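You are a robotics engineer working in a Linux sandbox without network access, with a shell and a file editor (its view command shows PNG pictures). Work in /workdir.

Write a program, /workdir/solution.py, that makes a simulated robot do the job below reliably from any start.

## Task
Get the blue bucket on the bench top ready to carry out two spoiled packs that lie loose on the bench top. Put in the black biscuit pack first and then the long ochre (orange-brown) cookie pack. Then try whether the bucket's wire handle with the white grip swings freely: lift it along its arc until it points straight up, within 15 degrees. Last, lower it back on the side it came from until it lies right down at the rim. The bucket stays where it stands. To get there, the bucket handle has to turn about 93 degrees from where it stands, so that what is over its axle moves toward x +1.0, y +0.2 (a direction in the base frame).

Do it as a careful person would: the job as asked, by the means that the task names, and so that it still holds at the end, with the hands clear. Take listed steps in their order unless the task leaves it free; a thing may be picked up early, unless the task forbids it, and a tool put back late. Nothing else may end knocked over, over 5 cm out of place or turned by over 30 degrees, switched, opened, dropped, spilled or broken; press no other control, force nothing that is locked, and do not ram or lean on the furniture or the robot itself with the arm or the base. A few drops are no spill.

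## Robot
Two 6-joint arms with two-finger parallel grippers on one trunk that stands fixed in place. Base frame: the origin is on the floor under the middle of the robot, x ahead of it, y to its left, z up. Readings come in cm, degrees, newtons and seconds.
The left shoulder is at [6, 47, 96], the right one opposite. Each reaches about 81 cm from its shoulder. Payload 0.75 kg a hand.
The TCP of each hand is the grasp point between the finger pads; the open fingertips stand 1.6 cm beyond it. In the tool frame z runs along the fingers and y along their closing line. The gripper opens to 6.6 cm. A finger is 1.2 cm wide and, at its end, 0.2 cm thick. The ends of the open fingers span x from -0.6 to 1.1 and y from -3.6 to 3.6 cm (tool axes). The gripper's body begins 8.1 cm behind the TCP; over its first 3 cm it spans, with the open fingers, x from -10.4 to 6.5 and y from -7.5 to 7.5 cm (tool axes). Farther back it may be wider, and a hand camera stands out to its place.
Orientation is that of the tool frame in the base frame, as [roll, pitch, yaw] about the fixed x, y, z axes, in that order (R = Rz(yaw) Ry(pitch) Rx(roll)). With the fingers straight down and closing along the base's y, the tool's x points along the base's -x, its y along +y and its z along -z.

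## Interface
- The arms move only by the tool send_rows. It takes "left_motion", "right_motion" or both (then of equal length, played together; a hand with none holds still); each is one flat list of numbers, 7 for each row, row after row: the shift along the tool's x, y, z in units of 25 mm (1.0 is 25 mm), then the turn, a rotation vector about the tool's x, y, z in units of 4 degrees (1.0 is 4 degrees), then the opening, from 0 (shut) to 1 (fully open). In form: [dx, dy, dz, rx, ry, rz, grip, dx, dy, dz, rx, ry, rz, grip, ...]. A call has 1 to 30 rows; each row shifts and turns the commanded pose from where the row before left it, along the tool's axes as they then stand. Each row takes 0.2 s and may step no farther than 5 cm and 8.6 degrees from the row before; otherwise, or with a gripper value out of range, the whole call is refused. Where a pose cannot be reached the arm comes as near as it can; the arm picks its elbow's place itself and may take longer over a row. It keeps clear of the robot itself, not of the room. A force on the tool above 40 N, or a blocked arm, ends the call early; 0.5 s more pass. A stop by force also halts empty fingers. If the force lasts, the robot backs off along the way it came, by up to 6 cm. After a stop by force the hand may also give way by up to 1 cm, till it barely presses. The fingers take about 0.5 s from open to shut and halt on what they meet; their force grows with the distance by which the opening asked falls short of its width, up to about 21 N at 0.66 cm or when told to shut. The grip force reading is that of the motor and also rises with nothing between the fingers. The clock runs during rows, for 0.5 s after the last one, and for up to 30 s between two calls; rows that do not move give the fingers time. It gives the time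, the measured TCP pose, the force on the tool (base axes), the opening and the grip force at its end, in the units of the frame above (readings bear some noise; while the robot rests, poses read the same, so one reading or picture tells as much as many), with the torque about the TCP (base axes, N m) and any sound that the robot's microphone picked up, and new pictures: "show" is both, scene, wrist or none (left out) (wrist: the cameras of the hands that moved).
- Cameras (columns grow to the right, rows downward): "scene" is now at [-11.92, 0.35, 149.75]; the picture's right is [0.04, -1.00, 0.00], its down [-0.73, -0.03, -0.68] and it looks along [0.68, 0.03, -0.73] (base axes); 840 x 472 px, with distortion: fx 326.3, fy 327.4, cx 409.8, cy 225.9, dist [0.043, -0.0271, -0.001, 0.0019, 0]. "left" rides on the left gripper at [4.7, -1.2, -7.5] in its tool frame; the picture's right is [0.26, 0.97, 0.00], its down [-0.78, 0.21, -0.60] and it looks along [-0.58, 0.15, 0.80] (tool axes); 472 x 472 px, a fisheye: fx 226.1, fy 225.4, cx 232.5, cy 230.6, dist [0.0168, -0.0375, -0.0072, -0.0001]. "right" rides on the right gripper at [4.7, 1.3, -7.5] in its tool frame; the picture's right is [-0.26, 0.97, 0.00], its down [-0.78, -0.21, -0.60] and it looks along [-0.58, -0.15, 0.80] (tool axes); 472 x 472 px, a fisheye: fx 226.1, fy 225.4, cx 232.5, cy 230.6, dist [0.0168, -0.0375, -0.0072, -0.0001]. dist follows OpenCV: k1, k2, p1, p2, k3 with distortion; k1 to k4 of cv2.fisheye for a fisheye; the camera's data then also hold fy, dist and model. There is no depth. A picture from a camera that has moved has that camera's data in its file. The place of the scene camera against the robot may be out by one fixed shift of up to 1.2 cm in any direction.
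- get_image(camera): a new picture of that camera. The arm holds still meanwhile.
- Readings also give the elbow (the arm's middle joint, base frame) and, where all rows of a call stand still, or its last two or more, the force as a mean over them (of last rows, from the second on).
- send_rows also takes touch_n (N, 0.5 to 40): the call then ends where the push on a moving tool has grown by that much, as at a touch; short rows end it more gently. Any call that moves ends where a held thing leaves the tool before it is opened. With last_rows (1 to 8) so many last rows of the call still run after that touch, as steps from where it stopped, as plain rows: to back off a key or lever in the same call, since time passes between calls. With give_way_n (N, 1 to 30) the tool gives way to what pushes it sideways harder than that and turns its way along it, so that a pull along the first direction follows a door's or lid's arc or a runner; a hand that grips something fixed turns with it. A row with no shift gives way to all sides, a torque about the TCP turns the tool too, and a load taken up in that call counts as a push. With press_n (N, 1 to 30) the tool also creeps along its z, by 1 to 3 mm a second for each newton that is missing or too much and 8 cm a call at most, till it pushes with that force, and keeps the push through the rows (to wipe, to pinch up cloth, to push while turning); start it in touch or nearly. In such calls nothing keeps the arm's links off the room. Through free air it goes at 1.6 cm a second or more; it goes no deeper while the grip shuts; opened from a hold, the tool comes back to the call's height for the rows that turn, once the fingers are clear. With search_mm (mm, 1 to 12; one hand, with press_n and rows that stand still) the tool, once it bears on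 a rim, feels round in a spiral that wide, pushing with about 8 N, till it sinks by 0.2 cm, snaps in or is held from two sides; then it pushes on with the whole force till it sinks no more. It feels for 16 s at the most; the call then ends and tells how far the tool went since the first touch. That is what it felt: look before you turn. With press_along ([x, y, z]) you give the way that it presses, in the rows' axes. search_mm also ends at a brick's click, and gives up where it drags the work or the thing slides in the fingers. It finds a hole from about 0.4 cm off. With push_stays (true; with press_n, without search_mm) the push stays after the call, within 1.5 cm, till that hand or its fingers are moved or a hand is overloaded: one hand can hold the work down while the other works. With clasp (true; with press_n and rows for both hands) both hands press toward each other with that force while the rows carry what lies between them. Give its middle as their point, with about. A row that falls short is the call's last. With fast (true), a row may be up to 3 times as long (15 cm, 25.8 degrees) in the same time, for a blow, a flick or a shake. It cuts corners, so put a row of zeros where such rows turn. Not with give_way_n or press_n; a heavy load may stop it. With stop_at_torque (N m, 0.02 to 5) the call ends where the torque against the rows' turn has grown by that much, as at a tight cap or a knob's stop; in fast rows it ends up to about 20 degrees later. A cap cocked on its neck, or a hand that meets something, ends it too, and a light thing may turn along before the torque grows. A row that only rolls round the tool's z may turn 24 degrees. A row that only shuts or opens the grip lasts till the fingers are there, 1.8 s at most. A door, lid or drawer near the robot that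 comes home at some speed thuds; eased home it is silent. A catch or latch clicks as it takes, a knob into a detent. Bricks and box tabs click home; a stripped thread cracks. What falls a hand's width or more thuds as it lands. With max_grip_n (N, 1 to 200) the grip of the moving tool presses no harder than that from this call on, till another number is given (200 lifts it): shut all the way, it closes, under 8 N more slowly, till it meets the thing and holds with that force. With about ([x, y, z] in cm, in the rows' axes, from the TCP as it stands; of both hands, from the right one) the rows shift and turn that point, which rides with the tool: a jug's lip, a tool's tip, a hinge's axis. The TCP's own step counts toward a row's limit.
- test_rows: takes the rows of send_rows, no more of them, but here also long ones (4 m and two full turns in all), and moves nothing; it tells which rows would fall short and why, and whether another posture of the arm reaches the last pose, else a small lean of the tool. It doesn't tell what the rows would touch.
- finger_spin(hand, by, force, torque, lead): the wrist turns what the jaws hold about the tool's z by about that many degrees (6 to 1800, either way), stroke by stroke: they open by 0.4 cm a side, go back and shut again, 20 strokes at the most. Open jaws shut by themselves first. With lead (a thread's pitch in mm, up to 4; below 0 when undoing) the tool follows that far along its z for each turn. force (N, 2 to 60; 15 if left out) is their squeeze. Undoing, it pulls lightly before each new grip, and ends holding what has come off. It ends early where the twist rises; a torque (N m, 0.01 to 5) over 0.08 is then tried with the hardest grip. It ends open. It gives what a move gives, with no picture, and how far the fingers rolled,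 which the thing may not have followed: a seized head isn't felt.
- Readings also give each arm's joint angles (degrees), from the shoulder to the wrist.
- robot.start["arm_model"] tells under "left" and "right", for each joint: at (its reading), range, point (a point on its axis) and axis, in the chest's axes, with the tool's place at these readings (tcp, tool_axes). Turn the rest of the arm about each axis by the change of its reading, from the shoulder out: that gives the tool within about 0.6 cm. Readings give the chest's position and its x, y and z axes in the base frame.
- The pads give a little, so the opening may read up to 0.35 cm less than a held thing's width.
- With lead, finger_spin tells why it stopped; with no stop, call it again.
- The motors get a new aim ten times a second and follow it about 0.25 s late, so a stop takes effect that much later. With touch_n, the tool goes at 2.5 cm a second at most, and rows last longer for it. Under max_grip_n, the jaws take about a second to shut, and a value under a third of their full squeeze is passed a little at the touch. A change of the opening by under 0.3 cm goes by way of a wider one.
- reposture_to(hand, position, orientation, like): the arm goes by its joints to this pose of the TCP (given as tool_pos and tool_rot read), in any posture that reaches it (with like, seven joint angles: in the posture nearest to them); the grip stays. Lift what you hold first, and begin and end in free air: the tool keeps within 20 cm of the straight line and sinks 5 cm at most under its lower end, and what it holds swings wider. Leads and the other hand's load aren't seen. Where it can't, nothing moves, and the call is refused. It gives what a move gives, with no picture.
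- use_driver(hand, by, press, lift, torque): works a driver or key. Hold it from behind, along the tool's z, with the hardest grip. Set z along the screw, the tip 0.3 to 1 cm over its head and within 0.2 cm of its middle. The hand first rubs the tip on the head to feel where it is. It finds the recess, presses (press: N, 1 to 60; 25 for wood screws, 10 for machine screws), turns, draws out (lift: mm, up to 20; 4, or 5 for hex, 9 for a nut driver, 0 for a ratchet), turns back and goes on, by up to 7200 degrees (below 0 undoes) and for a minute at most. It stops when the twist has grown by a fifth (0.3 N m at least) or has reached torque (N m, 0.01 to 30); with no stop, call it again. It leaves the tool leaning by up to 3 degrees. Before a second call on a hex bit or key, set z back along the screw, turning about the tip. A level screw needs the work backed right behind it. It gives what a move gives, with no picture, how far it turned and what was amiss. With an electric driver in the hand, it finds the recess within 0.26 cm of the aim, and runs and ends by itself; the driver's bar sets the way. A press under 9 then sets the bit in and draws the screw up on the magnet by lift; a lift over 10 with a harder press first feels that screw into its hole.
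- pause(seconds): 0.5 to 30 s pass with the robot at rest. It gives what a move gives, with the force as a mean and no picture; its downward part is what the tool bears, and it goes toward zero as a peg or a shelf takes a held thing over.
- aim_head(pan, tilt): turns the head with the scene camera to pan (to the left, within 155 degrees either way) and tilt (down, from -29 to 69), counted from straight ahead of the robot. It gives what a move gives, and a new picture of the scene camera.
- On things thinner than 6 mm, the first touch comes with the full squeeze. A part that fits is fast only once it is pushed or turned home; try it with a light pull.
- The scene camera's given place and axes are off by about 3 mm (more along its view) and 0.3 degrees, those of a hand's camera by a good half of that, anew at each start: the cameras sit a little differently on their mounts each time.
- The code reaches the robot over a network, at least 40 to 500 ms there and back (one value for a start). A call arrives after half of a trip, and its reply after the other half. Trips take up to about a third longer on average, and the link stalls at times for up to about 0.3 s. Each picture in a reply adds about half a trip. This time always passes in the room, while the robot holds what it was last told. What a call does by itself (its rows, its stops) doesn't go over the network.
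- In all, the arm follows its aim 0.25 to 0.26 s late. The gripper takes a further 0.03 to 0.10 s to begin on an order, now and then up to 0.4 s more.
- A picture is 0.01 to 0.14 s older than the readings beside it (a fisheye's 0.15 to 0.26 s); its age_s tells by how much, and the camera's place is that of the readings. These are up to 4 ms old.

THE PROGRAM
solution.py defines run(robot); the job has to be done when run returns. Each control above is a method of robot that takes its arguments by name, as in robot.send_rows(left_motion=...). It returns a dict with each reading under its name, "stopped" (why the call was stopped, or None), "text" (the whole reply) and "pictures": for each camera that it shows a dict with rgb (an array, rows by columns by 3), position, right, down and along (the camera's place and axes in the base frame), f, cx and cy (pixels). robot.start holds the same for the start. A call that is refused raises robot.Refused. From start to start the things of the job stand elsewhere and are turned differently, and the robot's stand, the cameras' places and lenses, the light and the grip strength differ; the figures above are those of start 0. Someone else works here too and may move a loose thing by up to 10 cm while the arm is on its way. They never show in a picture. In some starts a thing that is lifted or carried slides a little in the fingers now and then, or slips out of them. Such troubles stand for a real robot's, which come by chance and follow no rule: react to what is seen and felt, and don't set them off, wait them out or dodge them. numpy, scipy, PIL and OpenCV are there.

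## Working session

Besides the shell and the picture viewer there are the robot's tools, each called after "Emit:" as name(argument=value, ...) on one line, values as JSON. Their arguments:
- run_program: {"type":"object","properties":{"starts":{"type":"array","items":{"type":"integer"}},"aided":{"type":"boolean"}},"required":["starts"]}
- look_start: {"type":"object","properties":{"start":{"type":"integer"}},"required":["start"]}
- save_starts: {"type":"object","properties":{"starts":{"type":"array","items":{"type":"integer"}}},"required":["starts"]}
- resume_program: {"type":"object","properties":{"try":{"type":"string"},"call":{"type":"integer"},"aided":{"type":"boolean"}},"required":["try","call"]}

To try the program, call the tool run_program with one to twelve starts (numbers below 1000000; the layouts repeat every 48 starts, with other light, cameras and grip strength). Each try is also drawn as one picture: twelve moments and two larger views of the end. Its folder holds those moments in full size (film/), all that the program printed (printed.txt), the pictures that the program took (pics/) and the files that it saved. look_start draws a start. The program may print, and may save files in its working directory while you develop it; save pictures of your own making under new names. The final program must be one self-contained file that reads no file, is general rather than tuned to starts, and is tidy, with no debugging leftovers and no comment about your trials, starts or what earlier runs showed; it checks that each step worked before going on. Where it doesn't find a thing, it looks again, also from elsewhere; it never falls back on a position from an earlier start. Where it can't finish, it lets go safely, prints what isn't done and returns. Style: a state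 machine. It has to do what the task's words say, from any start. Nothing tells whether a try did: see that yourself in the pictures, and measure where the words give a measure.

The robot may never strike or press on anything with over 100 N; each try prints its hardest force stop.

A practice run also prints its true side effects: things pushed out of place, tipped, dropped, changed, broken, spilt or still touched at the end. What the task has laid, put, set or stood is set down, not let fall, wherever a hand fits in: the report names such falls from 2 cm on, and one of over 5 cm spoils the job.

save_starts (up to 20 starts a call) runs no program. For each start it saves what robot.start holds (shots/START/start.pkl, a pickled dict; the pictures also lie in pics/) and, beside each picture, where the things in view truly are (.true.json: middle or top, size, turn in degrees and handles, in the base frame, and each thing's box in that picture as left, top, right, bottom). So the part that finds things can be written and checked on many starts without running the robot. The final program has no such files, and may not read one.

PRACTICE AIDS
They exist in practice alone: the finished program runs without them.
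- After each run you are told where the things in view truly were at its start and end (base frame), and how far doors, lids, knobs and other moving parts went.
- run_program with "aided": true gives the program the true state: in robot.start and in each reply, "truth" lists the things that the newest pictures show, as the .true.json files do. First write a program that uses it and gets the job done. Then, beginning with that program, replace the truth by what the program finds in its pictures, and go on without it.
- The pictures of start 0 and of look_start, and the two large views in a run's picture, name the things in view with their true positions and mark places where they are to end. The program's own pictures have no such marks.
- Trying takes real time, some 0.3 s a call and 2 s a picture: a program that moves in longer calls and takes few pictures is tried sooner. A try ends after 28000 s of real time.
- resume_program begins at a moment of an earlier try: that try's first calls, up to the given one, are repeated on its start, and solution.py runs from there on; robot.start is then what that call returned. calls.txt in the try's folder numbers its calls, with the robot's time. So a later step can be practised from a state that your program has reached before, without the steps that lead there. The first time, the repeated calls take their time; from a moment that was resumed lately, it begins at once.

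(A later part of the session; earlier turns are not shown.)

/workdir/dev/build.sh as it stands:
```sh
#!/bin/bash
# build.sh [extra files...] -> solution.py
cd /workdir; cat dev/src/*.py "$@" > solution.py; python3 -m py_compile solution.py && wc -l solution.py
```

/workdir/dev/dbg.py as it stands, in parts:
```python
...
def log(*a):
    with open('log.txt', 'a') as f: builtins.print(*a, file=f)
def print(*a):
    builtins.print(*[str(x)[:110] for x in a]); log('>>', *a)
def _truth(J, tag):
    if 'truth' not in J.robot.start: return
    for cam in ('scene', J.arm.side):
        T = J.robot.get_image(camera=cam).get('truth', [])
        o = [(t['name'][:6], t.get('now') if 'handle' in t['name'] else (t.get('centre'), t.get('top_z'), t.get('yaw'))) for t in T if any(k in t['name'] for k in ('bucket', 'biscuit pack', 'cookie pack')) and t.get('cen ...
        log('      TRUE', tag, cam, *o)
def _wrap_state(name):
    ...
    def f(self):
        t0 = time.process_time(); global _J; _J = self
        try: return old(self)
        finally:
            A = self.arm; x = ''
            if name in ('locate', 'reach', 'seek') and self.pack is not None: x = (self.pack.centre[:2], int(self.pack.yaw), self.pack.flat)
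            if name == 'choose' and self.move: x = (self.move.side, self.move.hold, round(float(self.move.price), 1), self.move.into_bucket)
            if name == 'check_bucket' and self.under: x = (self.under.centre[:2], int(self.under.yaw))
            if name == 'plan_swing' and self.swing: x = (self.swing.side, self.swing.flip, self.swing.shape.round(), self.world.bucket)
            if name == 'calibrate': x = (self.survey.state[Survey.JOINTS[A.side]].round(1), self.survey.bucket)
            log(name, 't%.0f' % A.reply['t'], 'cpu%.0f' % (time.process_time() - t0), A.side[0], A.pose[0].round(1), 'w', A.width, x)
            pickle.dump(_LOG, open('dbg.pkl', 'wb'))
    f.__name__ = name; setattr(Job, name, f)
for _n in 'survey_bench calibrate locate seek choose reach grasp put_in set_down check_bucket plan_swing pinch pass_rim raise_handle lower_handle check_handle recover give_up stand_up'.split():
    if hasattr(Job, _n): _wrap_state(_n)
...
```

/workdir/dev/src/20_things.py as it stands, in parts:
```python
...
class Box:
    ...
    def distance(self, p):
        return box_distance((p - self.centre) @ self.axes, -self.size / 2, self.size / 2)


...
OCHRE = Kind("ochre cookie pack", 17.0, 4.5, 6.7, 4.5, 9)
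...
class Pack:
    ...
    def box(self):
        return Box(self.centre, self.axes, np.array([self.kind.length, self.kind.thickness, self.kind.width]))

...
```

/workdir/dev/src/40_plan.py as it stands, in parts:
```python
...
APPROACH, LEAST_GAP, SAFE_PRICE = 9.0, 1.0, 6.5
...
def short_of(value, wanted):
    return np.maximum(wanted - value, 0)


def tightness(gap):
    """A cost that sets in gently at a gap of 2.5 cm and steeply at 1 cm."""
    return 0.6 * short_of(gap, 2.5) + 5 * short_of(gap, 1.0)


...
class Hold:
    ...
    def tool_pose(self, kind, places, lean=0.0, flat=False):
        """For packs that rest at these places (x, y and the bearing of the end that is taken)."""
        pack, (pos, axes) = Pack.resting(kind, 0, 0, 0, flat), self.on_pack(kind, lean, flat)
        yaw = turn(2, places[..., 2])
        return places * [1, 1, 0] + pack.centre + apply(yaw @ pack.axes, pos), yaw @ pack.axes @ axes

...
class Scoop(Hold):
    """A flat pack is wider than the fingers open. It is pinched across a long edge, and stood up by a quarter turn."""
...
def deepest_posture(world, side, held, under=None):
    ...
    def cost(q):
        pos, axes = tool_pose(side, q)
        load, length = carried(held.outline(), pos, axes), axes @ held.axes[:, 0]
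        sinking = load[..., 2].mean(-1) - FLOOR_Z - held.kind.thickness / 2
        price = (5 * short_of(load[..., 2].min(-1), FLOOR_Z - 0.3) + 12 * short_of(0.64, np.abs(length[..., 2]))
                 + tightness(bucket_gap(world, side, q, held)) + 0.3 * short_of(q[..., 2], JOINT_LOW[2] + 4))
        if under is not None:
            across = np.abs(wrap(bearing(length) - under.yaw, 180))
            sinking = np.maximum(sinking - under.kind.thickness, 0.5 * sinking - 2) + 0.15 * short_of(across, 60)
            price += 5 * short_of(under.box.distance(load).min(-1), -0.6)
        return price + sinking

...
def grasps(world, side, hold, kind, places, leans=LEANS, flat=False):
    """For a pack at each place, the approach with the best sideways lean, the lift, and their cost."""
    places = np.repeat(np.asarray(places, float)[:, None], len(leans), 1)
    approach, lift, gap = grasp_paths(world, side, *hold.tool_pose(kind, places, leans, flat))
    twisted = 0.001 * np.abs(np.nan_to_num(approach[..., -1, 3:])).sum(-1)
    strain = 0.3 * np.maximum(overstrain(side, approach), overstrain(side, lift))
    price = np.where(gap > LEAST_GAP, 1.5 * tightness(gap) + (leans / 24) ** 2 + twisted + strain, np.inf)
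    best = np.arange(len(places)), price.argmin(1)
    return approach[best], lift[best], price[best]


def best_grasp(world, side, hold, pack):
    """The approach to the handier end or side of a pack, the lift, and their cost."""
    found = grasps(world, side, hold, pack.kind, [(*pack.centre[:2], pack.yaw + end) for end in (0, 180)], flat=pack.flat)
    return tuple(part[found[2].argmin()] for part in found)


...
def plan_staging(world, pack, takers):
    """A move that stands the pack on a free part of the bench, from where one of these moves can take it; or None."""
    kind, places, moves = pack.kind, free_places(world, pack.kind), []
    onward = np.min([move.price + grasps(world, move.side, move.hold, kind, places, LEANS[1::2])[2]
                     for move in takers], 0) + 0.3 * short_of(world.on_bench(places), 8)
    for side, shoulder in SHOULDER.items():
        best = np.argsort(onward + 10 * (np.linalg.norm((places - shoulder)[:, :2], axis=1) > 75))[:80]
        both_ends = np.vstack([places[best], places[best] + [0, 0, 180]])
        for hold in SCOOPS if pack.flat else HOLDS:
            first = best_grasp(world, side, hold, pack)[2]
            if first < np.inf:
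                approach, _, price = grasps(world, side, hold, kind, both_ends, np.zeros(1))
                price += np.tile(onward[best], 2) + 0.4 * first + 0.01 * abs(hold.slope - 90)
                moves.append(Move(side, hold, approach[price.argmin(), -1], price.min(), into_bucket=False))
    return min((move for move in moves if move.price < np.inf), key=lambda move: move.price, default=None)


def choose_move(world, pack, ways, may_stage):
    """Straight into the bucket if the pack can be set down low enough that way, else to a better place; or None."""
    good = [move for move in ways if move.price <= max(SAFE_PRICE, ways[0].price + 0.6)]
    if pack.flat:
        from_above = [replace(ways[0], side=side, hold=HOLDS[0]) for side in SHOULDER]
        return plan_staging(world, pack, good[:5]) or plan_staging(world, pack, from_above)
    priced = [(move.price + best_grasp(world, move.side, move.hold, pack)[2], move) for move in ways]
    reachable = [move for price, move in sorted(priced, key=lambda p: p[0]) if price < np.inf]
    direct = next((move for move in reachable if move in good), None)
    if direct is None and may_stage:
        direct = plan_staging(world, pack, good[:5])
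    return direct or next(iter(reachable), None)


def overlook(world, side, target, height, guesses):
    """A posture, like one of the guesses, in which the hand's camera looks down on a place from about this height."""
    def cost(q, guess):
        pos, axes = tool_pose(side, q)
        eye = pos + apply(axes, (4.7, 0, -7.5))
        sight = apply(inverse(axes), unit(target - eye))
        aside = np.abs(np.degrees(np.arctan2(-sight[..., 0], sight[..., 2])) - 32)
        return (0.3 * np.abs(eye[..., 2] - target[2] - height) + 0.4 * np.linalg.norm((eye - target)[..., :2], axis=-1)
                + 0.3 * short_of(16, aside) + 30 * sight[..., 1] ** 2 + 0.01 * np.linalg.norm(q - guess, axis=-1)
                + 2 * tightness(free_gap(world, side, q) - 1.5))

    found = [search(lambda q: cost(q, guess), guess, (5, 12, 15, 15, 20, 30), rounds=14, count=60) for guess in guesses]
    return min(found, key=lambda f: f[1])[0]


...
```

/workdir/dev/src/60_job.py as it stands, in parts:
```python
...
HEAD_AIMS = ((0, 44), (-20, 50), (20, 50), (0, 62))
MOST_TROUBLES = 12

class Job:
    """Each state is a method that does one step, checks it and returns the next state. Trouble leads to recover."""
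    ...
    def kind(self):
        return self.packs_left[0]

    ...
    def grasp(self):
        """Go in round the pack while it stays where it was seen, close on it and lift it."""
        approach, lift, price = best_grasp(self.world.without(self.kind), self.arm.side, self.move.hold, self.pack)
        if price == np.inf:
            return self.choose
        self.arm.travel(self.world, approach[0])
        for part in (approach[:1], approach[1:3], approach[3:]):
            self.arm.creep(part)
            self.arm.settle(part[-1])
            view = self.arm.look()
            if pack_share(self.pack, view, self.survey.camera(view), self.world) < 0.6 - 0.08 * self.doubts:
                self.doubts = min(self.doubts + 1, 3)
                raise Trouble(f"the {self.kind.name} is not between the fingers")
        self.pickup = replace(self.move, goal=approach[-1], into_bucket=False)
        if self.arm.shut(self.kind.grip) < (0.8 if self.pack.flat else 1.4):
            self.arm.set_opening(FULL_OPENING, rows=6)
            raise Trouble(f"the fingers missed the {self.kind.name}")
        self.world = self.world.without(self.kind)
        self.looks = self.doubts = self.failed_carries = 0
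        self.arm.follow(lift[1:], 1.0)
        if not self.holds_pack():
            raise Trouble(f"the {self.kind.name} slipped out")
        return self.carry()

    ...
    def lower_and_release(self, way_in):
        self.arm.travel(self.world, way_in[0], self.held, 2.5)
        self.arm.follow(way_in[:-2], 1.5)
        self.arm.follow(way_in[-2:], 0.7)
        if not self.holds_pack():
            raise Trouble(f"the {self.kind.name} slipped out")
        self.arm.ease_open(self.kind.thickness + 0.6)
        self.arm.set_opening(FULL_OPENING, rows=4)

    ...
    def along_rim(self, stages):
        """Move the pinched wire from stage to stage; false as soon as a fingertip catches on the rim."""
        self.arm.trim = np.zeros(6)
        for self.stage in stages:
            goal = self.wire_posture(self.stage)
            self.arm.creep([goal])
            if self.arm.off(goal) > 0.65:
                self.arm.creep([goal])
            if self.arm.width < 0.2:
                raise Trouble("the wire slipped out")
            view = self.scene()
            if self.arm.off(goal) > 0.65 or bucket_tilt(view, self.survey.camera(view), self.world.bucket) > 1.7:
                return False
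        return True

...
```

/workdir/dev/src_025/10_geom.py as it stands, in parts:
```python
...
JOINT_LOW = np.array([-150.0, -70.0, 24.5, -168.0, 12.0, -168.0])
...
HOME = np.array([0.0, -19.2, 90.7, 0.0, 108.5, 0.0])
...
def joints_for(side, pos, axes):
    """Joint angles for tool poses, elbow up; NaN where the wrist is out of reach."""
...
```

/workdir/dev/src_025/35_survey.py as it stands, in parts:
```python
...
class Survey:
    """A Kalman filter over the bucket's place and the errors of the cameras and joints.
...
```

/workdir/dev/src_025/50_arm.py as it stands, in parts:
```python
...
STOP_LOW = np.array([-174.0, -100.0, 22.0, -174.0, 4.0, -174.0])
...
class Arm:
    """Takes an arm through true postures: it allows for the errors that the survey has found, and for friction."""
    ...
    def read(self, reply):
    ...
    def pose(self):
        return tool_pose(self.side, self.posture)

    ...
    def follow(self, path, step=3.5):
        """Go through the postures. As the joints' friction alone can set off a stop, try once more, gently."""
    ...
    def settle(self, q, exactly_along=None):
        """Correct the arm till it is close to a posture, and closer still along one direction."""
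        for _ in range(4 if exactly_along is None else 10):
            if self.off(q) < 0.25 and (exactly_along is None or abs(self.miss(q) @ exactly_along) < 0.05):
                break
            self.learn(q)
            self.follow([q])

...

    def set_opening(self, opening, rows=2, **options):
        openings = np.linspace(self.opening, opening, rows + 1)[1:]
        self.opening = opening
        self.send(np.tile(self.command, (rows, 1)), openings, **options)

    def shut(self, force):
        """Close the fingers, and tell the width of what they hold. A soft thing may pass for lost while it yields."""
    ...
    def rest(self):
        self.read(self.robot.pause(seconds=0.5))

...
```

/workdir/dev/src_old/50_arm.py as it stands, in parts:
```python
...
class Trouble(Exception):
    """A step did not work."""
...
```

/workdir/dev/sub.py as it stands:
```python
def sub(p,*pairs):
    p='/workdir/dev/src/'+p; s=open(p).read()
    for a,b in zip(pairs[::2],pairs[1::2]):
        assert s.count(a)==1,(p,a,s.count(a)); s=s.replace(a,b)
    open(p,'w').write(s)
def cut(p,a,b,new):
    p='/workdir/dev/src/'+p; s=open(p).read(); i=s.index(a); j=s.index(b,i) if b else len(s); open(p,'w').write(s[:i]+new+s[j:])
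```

```bash
cd /workdir; cat runs/028_start19/log.txt | grep -v TRUE | sed "s/'size': None, 'yaw': None, 'tilt': None, 'foot_top_z': None, //" | cut -c1-180 | tail -n +6; sort -n /tmp/a /tmp/b
```

```text
locate t176 cpu2 r [ 29.5 -47.  116.3] w 0.0 (array([ 53.45, -21.11]), 171, np.True_)
choose t176 cpu36 r [ 29.5 -47.  116.3] w 0.0 ('right', Scoop(offset=0, slope=110, camera_down=True), 5.8, False)
   seen (array([ 52.75, -20.49]), -4, np.True_)
reach t220 cpu2 r [ 52.7 -20.2  97.7] w 6.59 (array([ 52.75, -20.49]), -4, np.True_)
   share 0.93
   share 0.93
   share 0.87
  SNAP open [ 52.15 -22.8   89.24] w 6.55 {'centre': [54.3, -20.1, 87.2], 'top_z': 89.3}
   shut 1.51 24.4 [ 51.69 -22.22  88.82]
  SNAP shut [ 51.69 -22.22  88.82] w 1.55 {'centre': [54.1, -19.3, 87.3], 'top_z': 89.8}
  SNAP lifted [ 51.75 -22.22  93.53] w 1.51 {'centre': [54.3, -19.4, 92.0], 'top_z': 94.8}
grasp t249 cpu1 r [ 51.8 -22.2  93.5] w 1.51 
  SNAP down [ 34.52 -18.75  92.47] w 1.62 {'centre': [34.7, -16.2, 90.0], 'top_z': 94.4}
   release at [ 34.52 -18.75  92.47] err [ 0.13 -0.25  0.74] w 1.62 planned COM [ 35.49 -17.25  89.54]
  SNAP let go [ 34.43 -18.82  92.33] w 4.61 {'centre': [34.2, -16.5, 89.0], 'top_z': 92.9}
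set_down t278 cpu2 r [ 32.1 -24.8  98.5] w 6.59 
choose t134 cpu0 l [ 29.7  46.6 115.3] w 6.59 ('left', Hold(offset=4.5, slope=50, camera_down=True), 5.3, True)
   seen (array([ 33.73, -19.39]), 153, np.False_)
reach t295 cpu2 l [ 31.6 -17.5 101.9] w 6.59 (array([ 33.73, -19.39]), 153, np.False_)
choose t295 cpu0 l [ 31.6 -17.5 101.9] w 6.59 ('left', Hold(offset=5, slope=40, camera_down=True), 5.5, True)
   seen (array([ 32.94, -18.92]), 153, np.False_)
reach t308 cpu4 l [ 32.5 -19.4 103. ] w 6.59 (array([ 32.94, -18.92]), 153, np.False_)
0 D 55/67 |best L(3.5,75)3.8 L(5,40)5.3 g2.0 lean-20 COM6.0 |best L(4,62)0.7 L(4,62)0.7 g0.1 lean0 COM6.3 x65 32s
1 D 65/61 |best R(4.5,50)5.1 R(4.5,50)5.1 g0.2 lean0 COM5.8 |best R(4.5,50)1.7 L(5,40)3.0 g0.2 lean0 COM7.7 x87 32s
2 D 59/57 |best R(4,62)4.4 R(4,62)4.4 g0.2 lean0 COM5.0 |best L(4.5,50)1.1 L(4.5,50)1.1 g0.2 lean0 COM6.3 x81 34s
3 D 66/59 |best R(4,62)4.7 R(4,62)4.7 g0.2 lean0 COM5.3 |best R(4,62)1.4 L(5,40)3.1 g0.3 lean0 COM7.8 x89 33s
4 D 73/65 |best R(5,40)6.0 R(3.5,75,F)6.3 g1.6 lean-20 COM7.0 |best R(5,40)3.2 R(5,40)3.2 g0.4 lean-10 COM8.0 x60 32s
5 D 53/63 |best L(0,90)3.4 R(4.5,50)5.5 g0.2 lean0 COM6.0 |best L(2.5,70,F)0.6 L(2.5,70,F)0.6 g0.3 lean-10 COM6.3 x89 32s
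6 D 63/64 |best L(4.5,50)5.4 R(5,40)5.7 g0.2 lean0 COM6.2 |best L(5,40)1.6 L(3.5,75,F)2.3 g0.1 lean0 COM7.2 x87 35s
7 D 66/62 |best R(4.5,50)5.3 R(4.5,50)5.3 g0.2 lean0 COM5.9 |best R(4.5,50)2.6 L(3.5,75,F)3.2 g0.1 lean0 COM8.2 x86 34s
8 D 65/71 |best L(5,40)6.1 R(0,90)6.3 g0.1 lean0 -> [ 35. -23.] -60 L(5,40)6.1 g0.1 lean0 COM6.6 |best L(5,40)3.3 L(5,40)3.3 g0.3 lean0 COM8.1 x64 69s
9 D 70/62 |best R(4.5,50)5.2 R(4.5,50)5.2 g0.2 lean0 COM5.8 |best R(4.5,50)2.1 L(0,90)2.3 g0.1 lean0 -> [32. 12.] 67 R(4.5,50)2.1 g0.0 lean0 COM6.9 x68 85s
10 D 62/54 |best R(3.5,75)3.6 R(3.5,75)3.6 g1.9 lean20 COM4.3 |best R(4,62)0.6 L(5,40)1.7 g0.2 lean0 COM6.4 x63 42s
11 D 62/57 |best R(2.5,70)4.3 R(2.5,70)4.3 g0.1 lean0 COM5.1 |best R(4,62)1.1 L(5,40)1.5 g0.3 lean0 COM6.3 x72 47s
12 D 63/56 |best R(2.5,70)4.1 R(2.5,70)4.1 g0.0 lean0 COM4.9 |best R(4,62)1.0 L(5,40)1.9 g0.3 lean0 COM6.6 x75 45s
13 D 75/61 |best R(4.5,50)5.1 R(4.5,50)5.1 g0.2 lean0 COM5.8 |best R(4.5,50)1.7 L(0,90)1.9 g0.1 lean0 -> [38. 10.] 58 R(4.5,50)1.7 g0.0 lean0 COM6.6 x69 63s
14 D 58/56 |best R(3.5,75)3.9 R(0,90)4.2 g0.3 lean10 COM5.3 |best R(4,62)0.9 L(4.5,50)1.1 g0.2 lean0 COM6.2 x78 34s
15 D 63/72 |best L(5,40)5.5 R(3.5,75,F)6.0 g0.2 lean0 -> [ 33. -12.] 110 L(4.5,50)5.6 g0.0 lean0 COM6.1 |best L(5,40)3.0 L(3.5,75,F)3.1 g0.2 lean0 COM8.0 x59 61s
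16 D 63/65 |best L(5,40)5.6 R(5,40)6.4 g0.2 lean0 COM6.9 |best L(5,40)1.8 L(3.5,75,F)2.4 g0.3 lean-10 COM7.3 x76 37s
18 D 60/74 |best L(4.5,50)5.0 L(5,40)5.4 g1.7 lean20 COM6.2 |best L(4.5,50)1.7 L(4.5,50)1.7 g0.2 lean0 COM6.5 x60 38s
```

View /workdir/runs/028_start19/snaps.png

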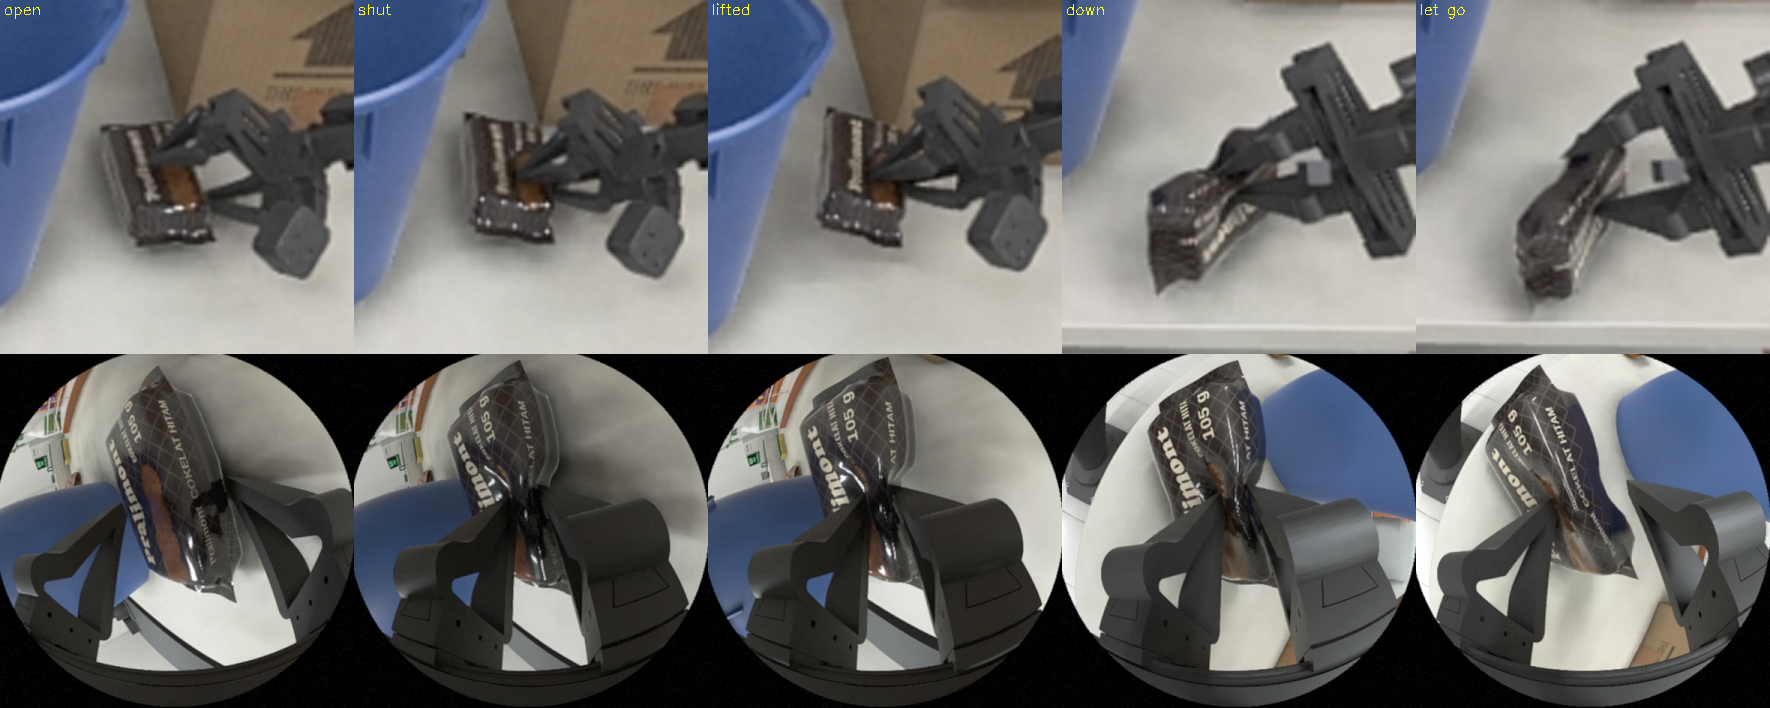

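```bash
cd /workdir; python3 - <<'E'
exec(open('/workdir/dev/sub.py').read())
sub('60_job.py','''        if self.arm.shut(self.kind.grip) < (0.8 if self.pack.flat else 1.4):
''','''        force, least = (min(self.kind.grip, 12), 0.8) if self.pack.flat else (self.kind.grip, 1.4)
        if self.arm.shut(force) < least:
''','''        self.arm.follow(way_in[-2:], 0.7)
''','''        self.arm.follow(way_in[-2:], 0.7)
        if not self.move.into_bucket:
            self.arm.settle(way_in[-1])
''')
E
cat dev/e13.py > dev/e14.py; cat >> dev/e14.py <<'E'
_in=Job.__init__
def _init(J,r): _in(J,r); J.packs_left=[OCHRE]
Job.__init__=_init
E
dev/build.sh dev/dbg.py dev/e14.py
```

```text
1901 solution.py
```

Emit:
resume_program(try="020_start26", call=91, aided=true)

```text
start 26: the program ran to its end; ended at 258 s after 71 calls; force stops 30, the hardest at 40 N; side effects: none; picture: runs/029_start26/film.png
truly, at the start (base frame, cm): chocolate biscuit pack middle [53.6, -21.8, 88.7], turned -3.0 degrees; bucket middle [52.0, 2.9, 98.2], turned 14.0 degrees; cookie pack middle [49.1, 40.7, 88.3], turned 0.0 degrees; bucket handle middle [55.2, -10.0, 108.8], turned to 93.0 degrees (shut 93.0, open -93.0); stock carton left flap middle [63.8, -37.0, 108.6], turned to 52.3 degrees (shut -90.0, open 60.0)
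truly, at the end (base frame, cm): chocolate biscuit pack middle [53.6, -21.8, 88.7], turned -3.0 degrees; bucket middle [52.0, 0.1, 98.2], turned 10.0 degrees; cookie pack middle [45.8, 47.9, 87.5]; bucket handle middle [54.4, -13.0, 108.8], turned to 93.0 degrees (shut 93.0, open -93.0); stock carton left flap middle [63.8, -37.0, 108.6], turned to 52.3 degrees (shut -90.0, open 60.0)
truly, parts that move: bucket handle turns from 93 (shut) to -93 (open) degrees: 93 at the start, 93 to 93 on the way, 93 at the end; stock carton left flap turns from -90 (shut) to 60 (open) degrees: 52.3 at the start, 52.3 to 52.3 on the way, 52.3 at the end; clear key slides from 0 (shut) to 3 (open) mm: -0 at the start, -0 to -0 on the way, -0 at the end; print key slides from 0 (shut) to 3 (open) mm: -0 at the start, -0 to -0 on the way, -0 at the end; station power switch turns from -12 (shut) to 12 (open) degrees: 12 at the start, 12 to 12 on the way, 12 at the end; label roll lid turns from 0 (shut) to 93 (open) degrees: -0 at the start, -0 to -0 on the way, -0 at the end; spray bottle trigger turns from 0 (shut) to 20 (open) degrees: -0 at the start, -0 to -0 on the way, -0 at the end
Trouble in calibrate: the left arm was stopped in row 1 (left hand): the force on the tool passed its limit at
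Trouble in recover: the left arm was stopped in row 5 (left hand): the force on the tool passed its limit at 4
Trouble in recover: the left arm was stopped in row 2 (left hand): the force on the tool passed its limit at 4
Trouble in recover: the left arm was stopped in row 3 (left hand): the force on the tool passed its limit at 4
Trouble in recover: the left arm was stopped in row 2 (left hand): the force on the tool passed its limit at 4
Trouble in recover: the left arm was stopped in row 3 (left hand): the force on the tool passed its limit at 4
Trouble in recover: the left arm was stopped in row 3 (left hand): the force on the tool passed its limit at 4
Trouble in recover: the left arm was stopped in row 3 (left hand): the force on the tool passed its limit at 4
Trouble in calibrate: the left arm was stopped in row 8 (left hand): the force on the tool passed its limit at
Trouble in calibrate: the left arm did not get where it was sent
Trouble in calibrate: the left arm did not get where it was sent
Trouble in calibrate: the left arm did not get where it was sent
Trouble in give_up: the left arm did not get where it was sent
Trouble in give_up: the left arm did not get where it was sent
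Trouble in give_up: the left arm did not get where it was sent
Trouble in give_up: the left arm did not get where it was sent
Not done: the ochre cookie pack is not in the bucket; the handle has not been swung up and back
```

```bash
cd /workdir; cat runs/029_start26/log.txt | grep -v TRUE | sed "s/'size': None, 'yaw': None, 'tilt': None, 'foot_top_z': None, //" | cut -c1-180 | tail -n +4; sort -n /tmp/a /tmp/b | tail -n +18
```

```text
   STOP [-16.  29.  18.   1.  96.  -7.] stopped in row 4 (left hand): the force on the tool passed its limit at 40 N (the readings
   STOP [-16.  29.  19.   1.  98.  -7.] stopped in row 1 (left hand): the force on the tool passed its limit at 40 N (the readings
calibrate t156 cpu0 l [ 57.1  32.8 123. ] w 6.61 (array([0., 0., 0., 0., 0., 0., 0., 0.]), Bucket(foot=array([52.98, -0.28, 85.  ]), yaw=np.float64(278.0)))
>> Trouble in calibrate: the left arm was stopped in row 1 (left hand): the force on the tool passed its limit at 40 N (the readings are from after the stop); the commanded pose is
   STOP [-16.  30.  17.   1. 101.  -7.] stopped in row 2 (left hand): the force on the tool passed its limit at 40 N (the readings
   STOP [-16.  30.  17.   1. 103.  -7.] stopped in row 5 (left hand): the force on the tool passed its limit at 40 N (the readings
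recover t164 cpu0 l [ 56.2  33.  121.7] w 6.61 
>> Trouble in recover: the left arm was stopped in row 5 (left hand): the force on the tool passed its limit at 40 N (the readings are from after the stop); the commanded pose is n
   STOP [-16.  30.  18.   1. 104.  -7.] stopped in row 3 (left hand): the force on the tool passed its limit at 40 N (the readings
   STOP [-16.  31.  17.   1. 105.  -7.] stopped in row 2 (left hand): the force on the tool passed its limit at 40 N (the readings
recover t170 cpu0 l [ 55.8  33.  121.1] w 6.61 
>> Trouble in recover: the left arm was stopped in row 2 (left hand): the force on the tool passed its limit at 40 N (the readings are from after the stop); the commanded pose is n
   STOP [-16.  31.  17.   1. 106.  -7.] stopped in row 2 (left hand): the force on the tool passed its limit at 40 N (the readings
   STOP [-16.  31.  17.   1. 108.  -7.] stopped in row 3 (left hand): the force on the tool passed its limit at 40 N (the readings
recover t175 cpu0 l [ 55.3  33.1 120. ] w 6.61 
>> Trouble in recover: the left arm was stopped in row 3 (left hand): the force on the tool passed its limit at 40 N (the readings are from after the stop); the commanded pose is n
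   STOP [-16.  31.  18.   1. 109.  -7.] stopped in row 3 (left hand): the force on the tool passed its limit at 40 N (the readings
   STOP [-16.  32.  17.   1. 110.  -7.] stopped in row 2 (left hand): the force on the tool passed its limit at 40 N (the readings
recover t181 cpu0 l [ 54.7  33.3 119.3] w 6.61 
>> Trouble in recover: the left arm was stopped in row 2 (left hand): the force on the tool passed its limit at 40 N (the readings are from after the stop); the commanded pose is n
   STOP [-16.  32.  17.   1. 113.  -7.] stopped in row 3 (left hand): the force on the tool passed its limit at 40 N (the readings
   STOP [-16.  32.  18.   1. 113.  -7.] stopped in row 3 (left hand): the force on the tool passed its limit at 40 N (the readings
recover t187 cpu0 l [ 53.8  33.5 118.6] w 6.61 
>> Trouble in recover: the left arm was stopped in row 3 (left hand): the force on the tool passed its limit at 40 N (the readings are from after the stop); the commanded pose is n
   STOP [-16.  33.  17.   1. 114.  -7.] stopped in row 3 (left hand): the force on the tool passed its limit at 40 N (the readings
   STOP [-16.  32.  18.   1. 116.  -7.] stopped in row 3 (left hand): the force on the tool passed its limit at 40 N (the readings
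recover t192 cpu0 l [ 53.   33.7 118.1] w 6.61 
>> Trouble in recover: the left arm was stopped in row 3 (left hand): the force on the tool passed its limit at 40 N (the readings are from after the stop); the commanded pose is n
   STOP [-16.  34.  17.   1. 118.  -7.] stopped in row 3 (left hand): the force on the tool passed its limit at 40 N (the readings
   STOP [-16.  35.  17.   1. 119.  -7.] stopped in row 3 (left hand): the force on the tool passed its limit at 40 N (the readings
recover t199 cpu0 l [ 53.1  33.6 115.9] w 6.61 
>> Trouble in recover: the left arm was stopped in row 3 (left hand): the force on the tool passed its limit at 40 N (the readings are from after the stop); the commanded pose is n
recover t203 cpu0 l [ 52.   34.  117.1] w 6.61 
   STOP [-19.  32.  17.   1. 120. -18.] stopped in row 4 (left hand): the force on the tool passed its limit at 40 N (the readings
   STOP [-22.  33.  17.   1. 120. -28.] stopped in row 8 (left hand): the force on the tool passed its limit at 40 N (the readings
calibrate t207 cpu0 l [ 50.3  29.4 117.2] w 6.61 (array([0., 0., 0., 0., 0., 0., 0., 0.]), Bucket(foot=array([52.98, -0.28, 85.  ]), yaw=np.float64(278.0)))
>> Trouble in calibrate: the left arm was stopped in row 8 (left hand): the force on the tool passed its limit at 40 N (the readings are from after the stop); the commanded pose is
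recover t211 cpu0 l [ 49.9  29.6 117.4] w 6.61 
   STOP [-27.  29.  19.   2. 118. -45.] stopped in row 5 (left hand): the force on the tool passed its limit at 40 N (the readings
calibrate t219 cpu0 l [ 44.8  17.7 124. ] w 6.61 (array([0., 0., 0., 0., 0., 0., 0., 0.]), Bucket(foot=array([52.98, -0.28, 85.  ]), yaw=np.float64(278.0)))
>> Trouble in calibrate: the left arm did not get where it was sent
recover t223 cpu0 l [ 43.9  18.  125.1] w 6.61 
calibrate t224 cpu0 l [ 42.3  17.6 127.3] w 6.61 (array([0., 0., 0., 0., 0., 0., 0., 0.]), Bucket(foot=array([52.98, -0.28, 85.  ]), yaw=np.float64(278.0)))
>> Trouble in calibrate: the left arm did not get where it was sent
recover t228 cpu0 l [ 41.5  17.8 128.1] w 6.61 
   STOP [ -38.   24.   19.  -23.  107. -121.] stopped in row 7 (left hand): the force on the tool passed its limit at 40 N (the readings
calibrate t237 cpu1 l [ 38.1  13.1 128.5] w 6.61 (array([0., 0., 0., 0., 0., 0., 0., 0.]), Bucket(foot=array([52.98, -0.28, 85.  ]), yaw=np.float64(278.0)))
>> Trouble in calibrate: the left arm did not get where it was sent
recover t241 cpu0 l [ 37.4  13.6 129.3] w 6.61 
give_up t242 cpu0 l [ 37.7  15.8 129.6] w 6.61 
>> Trouble in give_up: the left arm did not get where it was sent
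recover t246 cpu0 l [ 37.   16.6 130. ] w 6.61 
give_up t248 cpu0 l [ 37.1  19.7 131.2] w 6.61 
>> Trouble in give_up: the left arm did not get where it was sent
recover t252 cpu0 l [ 36.8  20.3 131.3] w 6.61 
give_up t253 cpu0 l [ 36.3  21.7 132.6] w 6.61 
>> Trouble in give_up: the left arm did not get where it was sent
recover t257 cpu0 l [ 35.6  22.2 132.7] w 6.61 
give_up t258 cpu0 l [ 35.5  24.  133.1] w 6.61 
>> Trouble in give_up: the left arm did not get where it was sent
>> Not done: the ochre cookie pack is not in the bucket; the handle has not been swung up and back
17 D 60/58 |best R(4,62)4.5 R(3.5,75,F)4.7 g0.1 lean0 COM5.4 |best R(4.5,50)1.0 L(3.5,75,F)1.5 g0.2 lean0 COM6.4 x66 32s
18 D 60/74 |best L(4.5,50)5.0 L(5,40)5.4 g1.7 lean20 COM6.2 |best L(4.5,50)1.7 L(4.5,50)1.7 g0.2 lean0 COM6.5 x60 38s
19 D 62/65 |best L(4.5,50)5.3 R(5,40)6.0 g0.2 lean0 COM6.5 |best L(5,40)1.6 L(5,40)1.6 g0.3 lean0 COM6.4 x88 30s
20 D 64/61 |best R(4.5,50)5.1 R(4.5,50)5.1 g0.2 lean0 COM5.8 |best R(4.5,50)1.8 L(5,40)2.2 g0.2 lean0 COM7.0 x87 31s
21 D 78/58 |best R(4,62)4.4 R(4,62)4.4 g0.2 lean0 COM5.1 |best R(4,62)1.2 L(0,90)1.4 g0.1 lean0 -> [31.  1.] 70 R(4,62)1.2 g0.1 lean0 COM6.4 x85 74s
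22 D 64/74 |best L(5,40)5.8 L(5,40)5.8 g0.1 lean0 COM6.3 |best L(5,40)3.2 L(5,40)3.2 g0.5 lean-10 COM8.0 x60 30s
23 D 52/64 |best L(0,90)2.7 R(5,40)5.8 g0.2 lean0 COM6.3 |best L(4,62)0.5 L(4,62)0.5 g0.2 lean0 COM6.3 x89 32s
24 D 63/62 |best R(4.5,50)5.2 R(4.5,50)5.2 g0.2 lean0 COM5.8 |best L(5,40)1.9 L(5,40)1.9 g0.2 lean0 COM6.6 x88 31s
25 D 67/59 |best R(4,62)4.7 R(0,90)5.4 g0.9 lean-20 COM6.5 |best R(4,62)1.4 L(3.5,75,F)4.6 g0.2 lean0 COM9.2 x61 31s
26 D 64/68 |best L(5,40)5.7 R(3.5,75,F)6.3 g0.4 lean-10 -> [ 39. -20.] -57 L(5,40)5.7 g0.1 lean0 COM6.2 |best L(5,40)3.2 L(4.5,50)3.2 g0.3 lean10 COM8.1 x65 50s
27 D 53/58 |best L(0,90)3.2 R(4,62)4.5 g0.2 lean0 COM5.1 |best L(4,62)0.7 L(2.5,70,F)0.7 g0.1 lean0 COM6.3 x63 37s
28 D 48/63 |best L(0,90)1.8 R(4.5,50)5.4 g0.2 lean0 COM6.0 |best L(0,90)0.4 L(0,90)0.4 g0.1 lean0 COM6.6 x88 49s
29 D 63/65 |best L(4.5,50)5.5 R(5,40)6.3 g0.2 lean0 COM6.8 |best L(5,40)1.7 L(3.5,75,F)2.3 g0.1 lean0 COM7.3 x89 47s
30 D 55/69 |best L(3.5,75)3.8 L(4.5,50)4.6 g0.4 lean-10 COM5.6 |best L(4,62)0.8 L(4,62)0.8 g0.2 lean0 COM6.3 x77 59s
31 D 59/72 |best L(4,62)4.7 L(5,40)5.4 g3.4 lean30 COM6.7 |best L(4,62)1.4 L(3.5,75,F)1.5 g0.1 lean0 COM6.4 x60 58s
```

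```bash
cd /workdir; python3 - <<'E'
exec(open('/workdir/dev/sub.py').read())
sub('40_plan.py','''    price = np.where(gap > LEAST_GAP, 1.5 * tightness(gap) + (leans / 24) ** 2 + twisted + strain, np.inf)
''','''    askew = (leans / 24) ** 2 * (1 + hold.offset / 2)
    price = np.where(gap > LEAST_GAP, 1.5 * tightness(gap) + askew + twisted + strain, np.inf)
''','+ 0.4 * first +','+ first +',
'''            price += 5 * short_of(under.box.distance(load).min(-1), -0.6)
''','''            price += 5 * short_of(under.box.distance(load).min(-1), -0.6) + 0.75 * under.kind.thickness
''')
cut('40_plan.py','    priced = [(move.price','def overlook','''    priced = [(best_grasp(world, move.side, move.hold, pack)[2], move) for move in ways]
    reachable = sorted((p for p in priced if p[0] < np.inf), key=lambda p: p[0] + p[1].price)
    direct = next((move for awkward, move in reachable if move in good and awkward < 1.5), None)
    if direct is None and may_stage:
        direct = plan_staging(world, pack, good[:5])
    return direct or next((move for _, move in reachable), None)


''')
E
cat dev/e13.py > dev/e14.py; cat >> dev/e14.py <<'E'
_in=Job.__init__
def _init(J,r):
    for k in range(4):
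        try: d=r.reposture_to(hand='left',position=[30,47,116],orientation=[180,0,180],like=[0,-19,0,91,0,109,0])
        except r.Refused as e: log('refused',e); break
        log('repost',d['stopped'],d['left_tool_pos'],d['left_joint angles'])
        if not d['stopped']: r.start=dict(r.start,**{k:v for k,v in d.items() if k.startswith(('left','right'))}); break
    else: raise SystemExit
    _in(J,r); J.packs_left=[OCHRE]
    if not d['stopped']: J.arms['left'].command=joints_for('left',np.array([30,47,116.]),Rotation.from_euler('xyz',[180,0,180],degrees=True).as_matrix())
Job.__init__=_init
E
dev/build.sh dev/dbg.py dev/e14.py
```

```text
1910 solution.py
```

Emit:
resume_program(try="020_start26", call=91, aided=true)

```text
start 26: the program ran to its end; ended at 447 s after 126 calls; force stops 1, the hardest at 40 N; side effects: none; picture: runs/030_start26/film.png
truly, at the start (base frame, cm): chocolate biscuit pack middle [53.6, -21.8, 88.7], turned -3.0 degrees; bucket middle [52.0, 2.9, 98.2], turned 14.0 degrees; cookie pack middle [49.1, 40.7, 88.3], turned 0.0 degrees; bucket handle middle [55.2, -10.0, 108.8], turned to 93.0 degrees (shut 93.0, open -93.0); stock carton left flap middle [63.8, -37.0, 108.6], turned to 52.3 degrees (shut -90.0, open 60.0)
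truly, at the end (base frame, cm): chocolate biscuit pack middle [53.6, -21.8, 88.7], turned -3.0 degrees; bucket middle [52.0, 0.1, 98.2], turned 10.0 degrees; cookie pack middle [44.0, 26.5, 88.3]; bucket handle middle [54.4, -13.0, 108.8], turned to 93.0 degrees (shut 93.0, open -93.0); checked cloth middle [68.4, 29.4, 86.8], its own corners [[65.6, 28.6, 85.1], [71.9, 22.8, 85.4], [62.4, 27.0, 85.1], [65.9, 42.9, 85.5]], 18% lying open; stock carton left flap middle [63.8, -37.0, 108.6], turned to 52.3 degrees (shut -90.0, open 60.0); print key middle [74.0, 54.5, 93.3], slid to -0.0 (shut 0.0, open 0.3); station power switch middle [79.6, 52.0, 93.2], turned to 12.0 degrees (shut -12.0, open 12.0)
truly, parts that move: bucket handle turns from 93 (shut) to -93 (open) degrees: 93 at the start, 93 to 93 on the way, 93 at the end; stock carton left flap turns from -90 (shut) to 60 (open) degrees: 52.3 at the start, 52.3 to 52.3 on the way, 52.3 at the end; clear key slides from 0 (shut) to 3 (open) mm: -0 at the start, -0 to -0 on the way, -0 at the end; print key slides from 0 (shut) to 3 (open) mm: -0 at the start, -0 to -0 on the way, -0 at the end; station power switch turns from -12 (shut) to 12 (open) degrees: 12 at the start, 12 to 12 on the way, 12 at the end; spray bottle trigger turns from 0 (shut) to 20 (open) degrees: -0 at the start, -0 to -0 on the way, -0 at the end; label roll lid turns from 0 (shut) to 93 (open) degrees: -0 at the start, -0 to -0 on the way, -0 at the end
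Trouble in set_down: the ochre cookie pack slipped out
```

```bash
cd /workdir; cat runs/030_start26/log.txt | grep -v TRUE | sed "s/'size': None, 'yaw': None, 'tilt': None, 'foot_top_z': None, //" | cut -c1-180 | head -40
```

```text
repost None [30.56, 46.96, 115.51] [0.2, -18.2, 0.0, 90.5, -0.1, 108.6, 0.1]
   STOP [ -0. -18.  90.   0. 109.  -0.] stopped in row 3 (left hand): the force on the tool passed its limit at 40 N (the readings
   STOP [ -0. -19.  91.   0. 109.   0.] stopped in row 3 (left hand): the force on the tool passed its limit at 40 N (the readings
survey_bench t147 cpu3 r [ 30.  -47.  115.8] w 6.61 
calibrate t200 cpu13 l [ 30.6  47.2 115.6] w 6.61 (array([-0.4, -0.1, -0.1,  1.1, -1.2, -1.1,  0.2,  0.2]), Bucket(foot=array([52.37,  0.08, 85.  ]), yaw=np.float64(280.0)))
calibrate t236 cpu3 r [ 30.3 -47.6 115.6] w 6.61 (array([ 0.7,  0.1, -0.3, -2.3, -0.1, -2.7,  0.1, -0. ]), Bucket(foot=array([52.18, -0.13, 85.  ]), yaw=np.float64(280.0)))
locate t236 cpu1 r [ 30.3 -47.6 115.6] w 6.61 (array([46.38, 47.75]), 69, np.True_)
choose t200 cpu41 l [ 30.6  47.1 115.6] w 6.61 ('left', Scoop(offset=0, slope=90, camera_down=True), 7.7, False)
   seen (array([46.32, 47.31]), 71, np.True_)
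reach t278 cpu1 l [ 47.5  48.1 100.1] w 6.61 (array([46.32, 47.31]), 71, np.True_)
   share 1.00
   share 1.00
   share 0.89
  SNAP open [44.69 47.93 88.64] w 6.52 {'centre': [46.4, 48.0, 87.5], 'top_z': 90.2}
   shut 3.02 6.3 [44.46 47.97 88.37]
  SNAP shut [44.45 47.96 88.36] w 3.0 {'centre': [46.1, 48.1, 87.4], 'top_z': 90.3}
  SNAP lifted [44.43 47.68 93.44] w 3.0 {'centre': [45.9, 47.7, 92.0], 'top_z': 94.7}
grasp t314 cpu1 l [44.4 47.7 93.4] w 3.0 
set_down t331 cpu1 l [48.  38.4 90.7] w 0.2 
>> Trouble in set_down: the ochre cookie pack slipped out
recover t338 cpu0 l [42.9 38.2 95.4] w 6.55 
locate t342 cpu1 l [ 30.2  47.2 115.4] w 6.55 (array([49.15, 37.08]), 97, np.False_)
choose t342 cpu0 l [ 30.2  47.2 115.4] w 6.55 ('left', Hold(offset=3.5, slope=75, camera_down=False), 7.3, True)
   seen (array([50.45, 37.55]), 97, np.True_)
reach t350 cpu1 l [ 48.9  35.4 101.6] w 6.55 (array([50.45, 37.55]), 97, np.True_)
choose t350 cpu12 l [ 48.9  35.4 101.6] w 6.55 ('left', Scoop(offset=0, slope=90, camera_down=False), 7.7, False)
   seen (array([50.24, 37.48]), 97, np.True_)
reach t374 cpu1 l [ 51.   37.3 100.3] w 6.55 (array([50.24, 37.48]), 97, np.True_)
   share 0.91
   share 0.87
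   share 0.83
  SNAP open [48.63 37.02 88.74] w 6.55 {'centre': [49.9, 38.0, 87.5], 'top_z': 90.2}
   shut 2.49 5.3 [48.82 37.   88.85]
  SNAP shut [48.82 37.   88.84] w 2.49 {'centre': [50.7, 37.8, 87.6], 'top_z': 90.6}
  SNAP lifted [48.39 37.54 93.88] w 2.35 {'centre': [50.3, 38.2, 92.5], 'top_z': 95.5}
grasp t409 cpu1 l [48.4 37.5 93.9] w 2.35 
  SNAP down [43.53 27.64 90.77] w 2.1 {'centre': [44.0, 26.6, 88.3], 'top_z': 91.7}
   release at [43.53 27.64 90.77] err [-0.    0.05 -0.12] w 2.1 planned COM [44.69 26.69 88.22]
  SNAP let go [43.56 27.6  90.81] w 5.07 {'centre': [44.0, 26.5, 88.3], 'top_z': 91.7}
set_down t441 cpu2 l [38.6 31.6 97.1] w 6.55 
```

```bash
cd /workdir; python3 - <<'E'
exec(open('/workdir/dev/sub.py').read())
sub('60_job.py','''        force, least = (min(self.kind.grip, 12), 0.8) if''','''        force, least = (SCOOP_GRIP, 0.8) if''',
'MOST_TROUBLES = 12','MOST_TROUBLES, SCOOP_GRIP = 12, 12',
'''        self.arm.trim = np.zeros(6)
        if self.world is None:
''','''        self.arm.trim = np.zeros(6)
        self.arm.unlock_elbow()
        if self.world is None:
''')
sub('50_arm.py','''    def set_opening(self''','''    def unlock_elbow(self):
        """Rows can't bend an elbow that is all but straight, so that is done by the joints."""
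        if self.reading[2] > STOP_LOW[2] - 1:
            return
        self.command = self.reading + (JOINT_LOW[2] + 6 - self.reading[2]) * np.array([0, -0.6, 1, 0, -0.4, 0])
        pos, axes = tool_pose(self.side, self.command)
        angles = Rotation.from_matrix(axes).as_euler("xyz", degrees=True)
        try:
            self.read(self.robot.reposture_to(hand=self.side, position=pos.tolist(), orientation=angles.tolist(),
                                              like=self.reply[self.side + "_joint angles"]))
        except self.robot.Refused as refusal:
            self.command = self.reading
            raise Trouble(f"the {self.side} elbow could not be bent: {refusal}") from None

    def set_opening(self''')
E
cat > dev/e15.py <<'E'


def run(robot):
    A=Arm(robot,'left',Survey()); A.rest(); print(A.reading.round(),A.pose[0]); A.unlock_elbow(); print(A.reply['stopped'],A.reading.round(),A.pose[0],A.command.round())
    A.follow([A.posture+[0,-15,0,0,0,0]]); print(A.reading.round()); A.follow([A.posture+[0,0,25,0,0,0]]); print(A.reading.round()); A.follow([HOME]); print(A.reading.round())
E
dev/build.sh dev/e15.py
```

```text
1832 solution.py
```

Emit:
resume_program(try="020_start26", call=91)

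```text
start 26: the program crashed; ended at 151 s after 3 calls; force stops 2, the hardest at 40 N; side effects: none; picture: runs/031_start26/film.png
truly, at the start (base frame, cm): chocolate biscuit pack middle [53.6, -21.8, 88.7], turned -3.0 degrees; bucket middle [52.0, 2.9, 98.2], turned 14.0 degrees; cookie pack middle [49.1, 40.7, 88.3], turned 0.0 degrees; bucket handle middle [55.2, -10.0, 108.8], turned to 93.0 degrees (shut 93.0, open -93.0); stock carton left flap middle [63.8, -37.0, 108.6], turned to 52.3 degrees (shut -90.0, open 60.0)
truly, at the end (base frame, cm): chocolate biscuit pack middle [53.6, -21.8, 88.7], turned -3.0 degrees; bucket middle [52.0, 0.1, 98.2], turned 10.0 degrees; cookie pack middle [45.8, 47.9, 87.5]; bucket handle middle [54.4, -13.0, 108.8], turned to 93.0 degrees (shut 93.0, open -93.0); clear key middle [74.0, 49.5, 93.3], slid to -0.0 (shut 0.0, open 0.3); stock carton left flap middle [63.8, -37.0, 108.6], turned to 52.3 degrees (shut -90.0, open 60.0); checked cloth middle [68.4, 29.4, 86.8], its own corners [[65.6, 28.6, 85.1], [71.9, 22.8, 85.4], [62.4, 27.0, 85.1], [65.9, 42.9, 85.5]], 18% lying open; print key middle [74.0, 54.5, 93.3], slid to -0.0 (shut 0.0, open 0.3); station power switch middle [79.6, 52.0, 93.2], turned to 12.0 degrees (shut -12.0, open 12.0); spray bottle trigger middle [97.4, 38.1, 107.5], turned to -0.0 degrees (shut 0.0, open 20.0); sponge middle [86.0, 38.0, 86.6], turned 0.0 degrees
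truly, parts that move: bucket handle turns from 93 (shut) to -93 (open) degrees: 93 at the start, 93 to 93 on the way, 93 at the end; stock carton left flap turns from -90 (shut) to 60 (open) degrees: 52.3 at the start, 52.3 to 52.3 on the way, 52.3 at the end; clear key slides from 0 (shut) to 3 (open) mm: -0 at the start, -0 to -0 on the way, -0 at the end; print key slides from 0 (shut) to 3 (open) mm: -0 at the start, -0 to -0 on the way, -0 at the end; station power switch turns from -12 (shut) to 12 (open) degrees: 12 at the start, 12 to 12 on the way, 12 at the end; spray bottle trigger turns from 0 (shut) to 20 (open) degrees: -0 at the start, -0 to -0 on the way, -0 at the end
[-14.  30.  17.  -0.  93.   0.] [ 59.16936045  34.07986898 124.16657626]
stopped (left hand): the force on the tool passed its limit at 40 N (the readings are from after the stop); the commanded pose is now the measured one [-14.  31.  17.  -0.  96.   0.] [ 58.8676168   34.16785781 122.58660185] [-14.  22.  30.  -0.  88.   0.]
Traceback (most recent call last):
  File "solution.py", line 1832, in run
    A.follow([A.posture+[0,-15,0,0,0,0]]); print(A.reading.round()); A.follow([A.posture+[0,0,25,0,0,0]]); print(A.reading.round()); A.follow([HOME]); print(A.reading.round())
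    ~~~~~~~~^^^^^^^^^^^^^^^^^^^^^^^^^^^^^
  File "solution.py", line 1291, in follow
    self.drive(path[1:], step)
    ~~~~~~~~~~^^^^^^^^^^^^^^^^
  File "solution.py", line 1317, in drive
    raise Trouble(f"the {self.side} arm did not get where it was sent")
<run_path>.Trouble: the left arm did not get where it was sent
```

```bash
cd /workdir; python3 - <<'E'
exec(open('/workdir/dev/sub.py').read())
cut('50_arm.py','    def unlock_elbow','    def set_opening','')
sub('60_job.py','        self.arm.unlock_elbow()\n','')
s=open('dev/dbg.py').read()
s=s.replace("recover give_up stand_up","recover give_up leave_wire inspect nudge")
s=s.replace("""            if name == 'check_bucket' and self.under: x = (self.under.centre[:2], int(self.under.yaw))
""","""            if name == 'check_bucket' and self.under: x = (self.under.centre[:2], int(self.under.yaw)); _truth(self, 'in')
""")
s=s.replace("for cam in ('scene', J.arm.side):","for cam in (J.arm.side,):")
open('dev/dbg.py','w').write(s)
s=open('dev/lg.py').read()
s=s.replace(""" l=re.sub(r" \\('bucket'.*?\\)\\)",'',l)""",""" l=re.sub(r" \\('bucket', [\\d.]+\\)|, None",'',l); l=l.replace('Scoop(offset=','S(').replace("'",'')""")
open('dev/lg.py','w').write(s)
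E
dev/build.sh dev/dbg.py
```

```text
1865 solution.py
```

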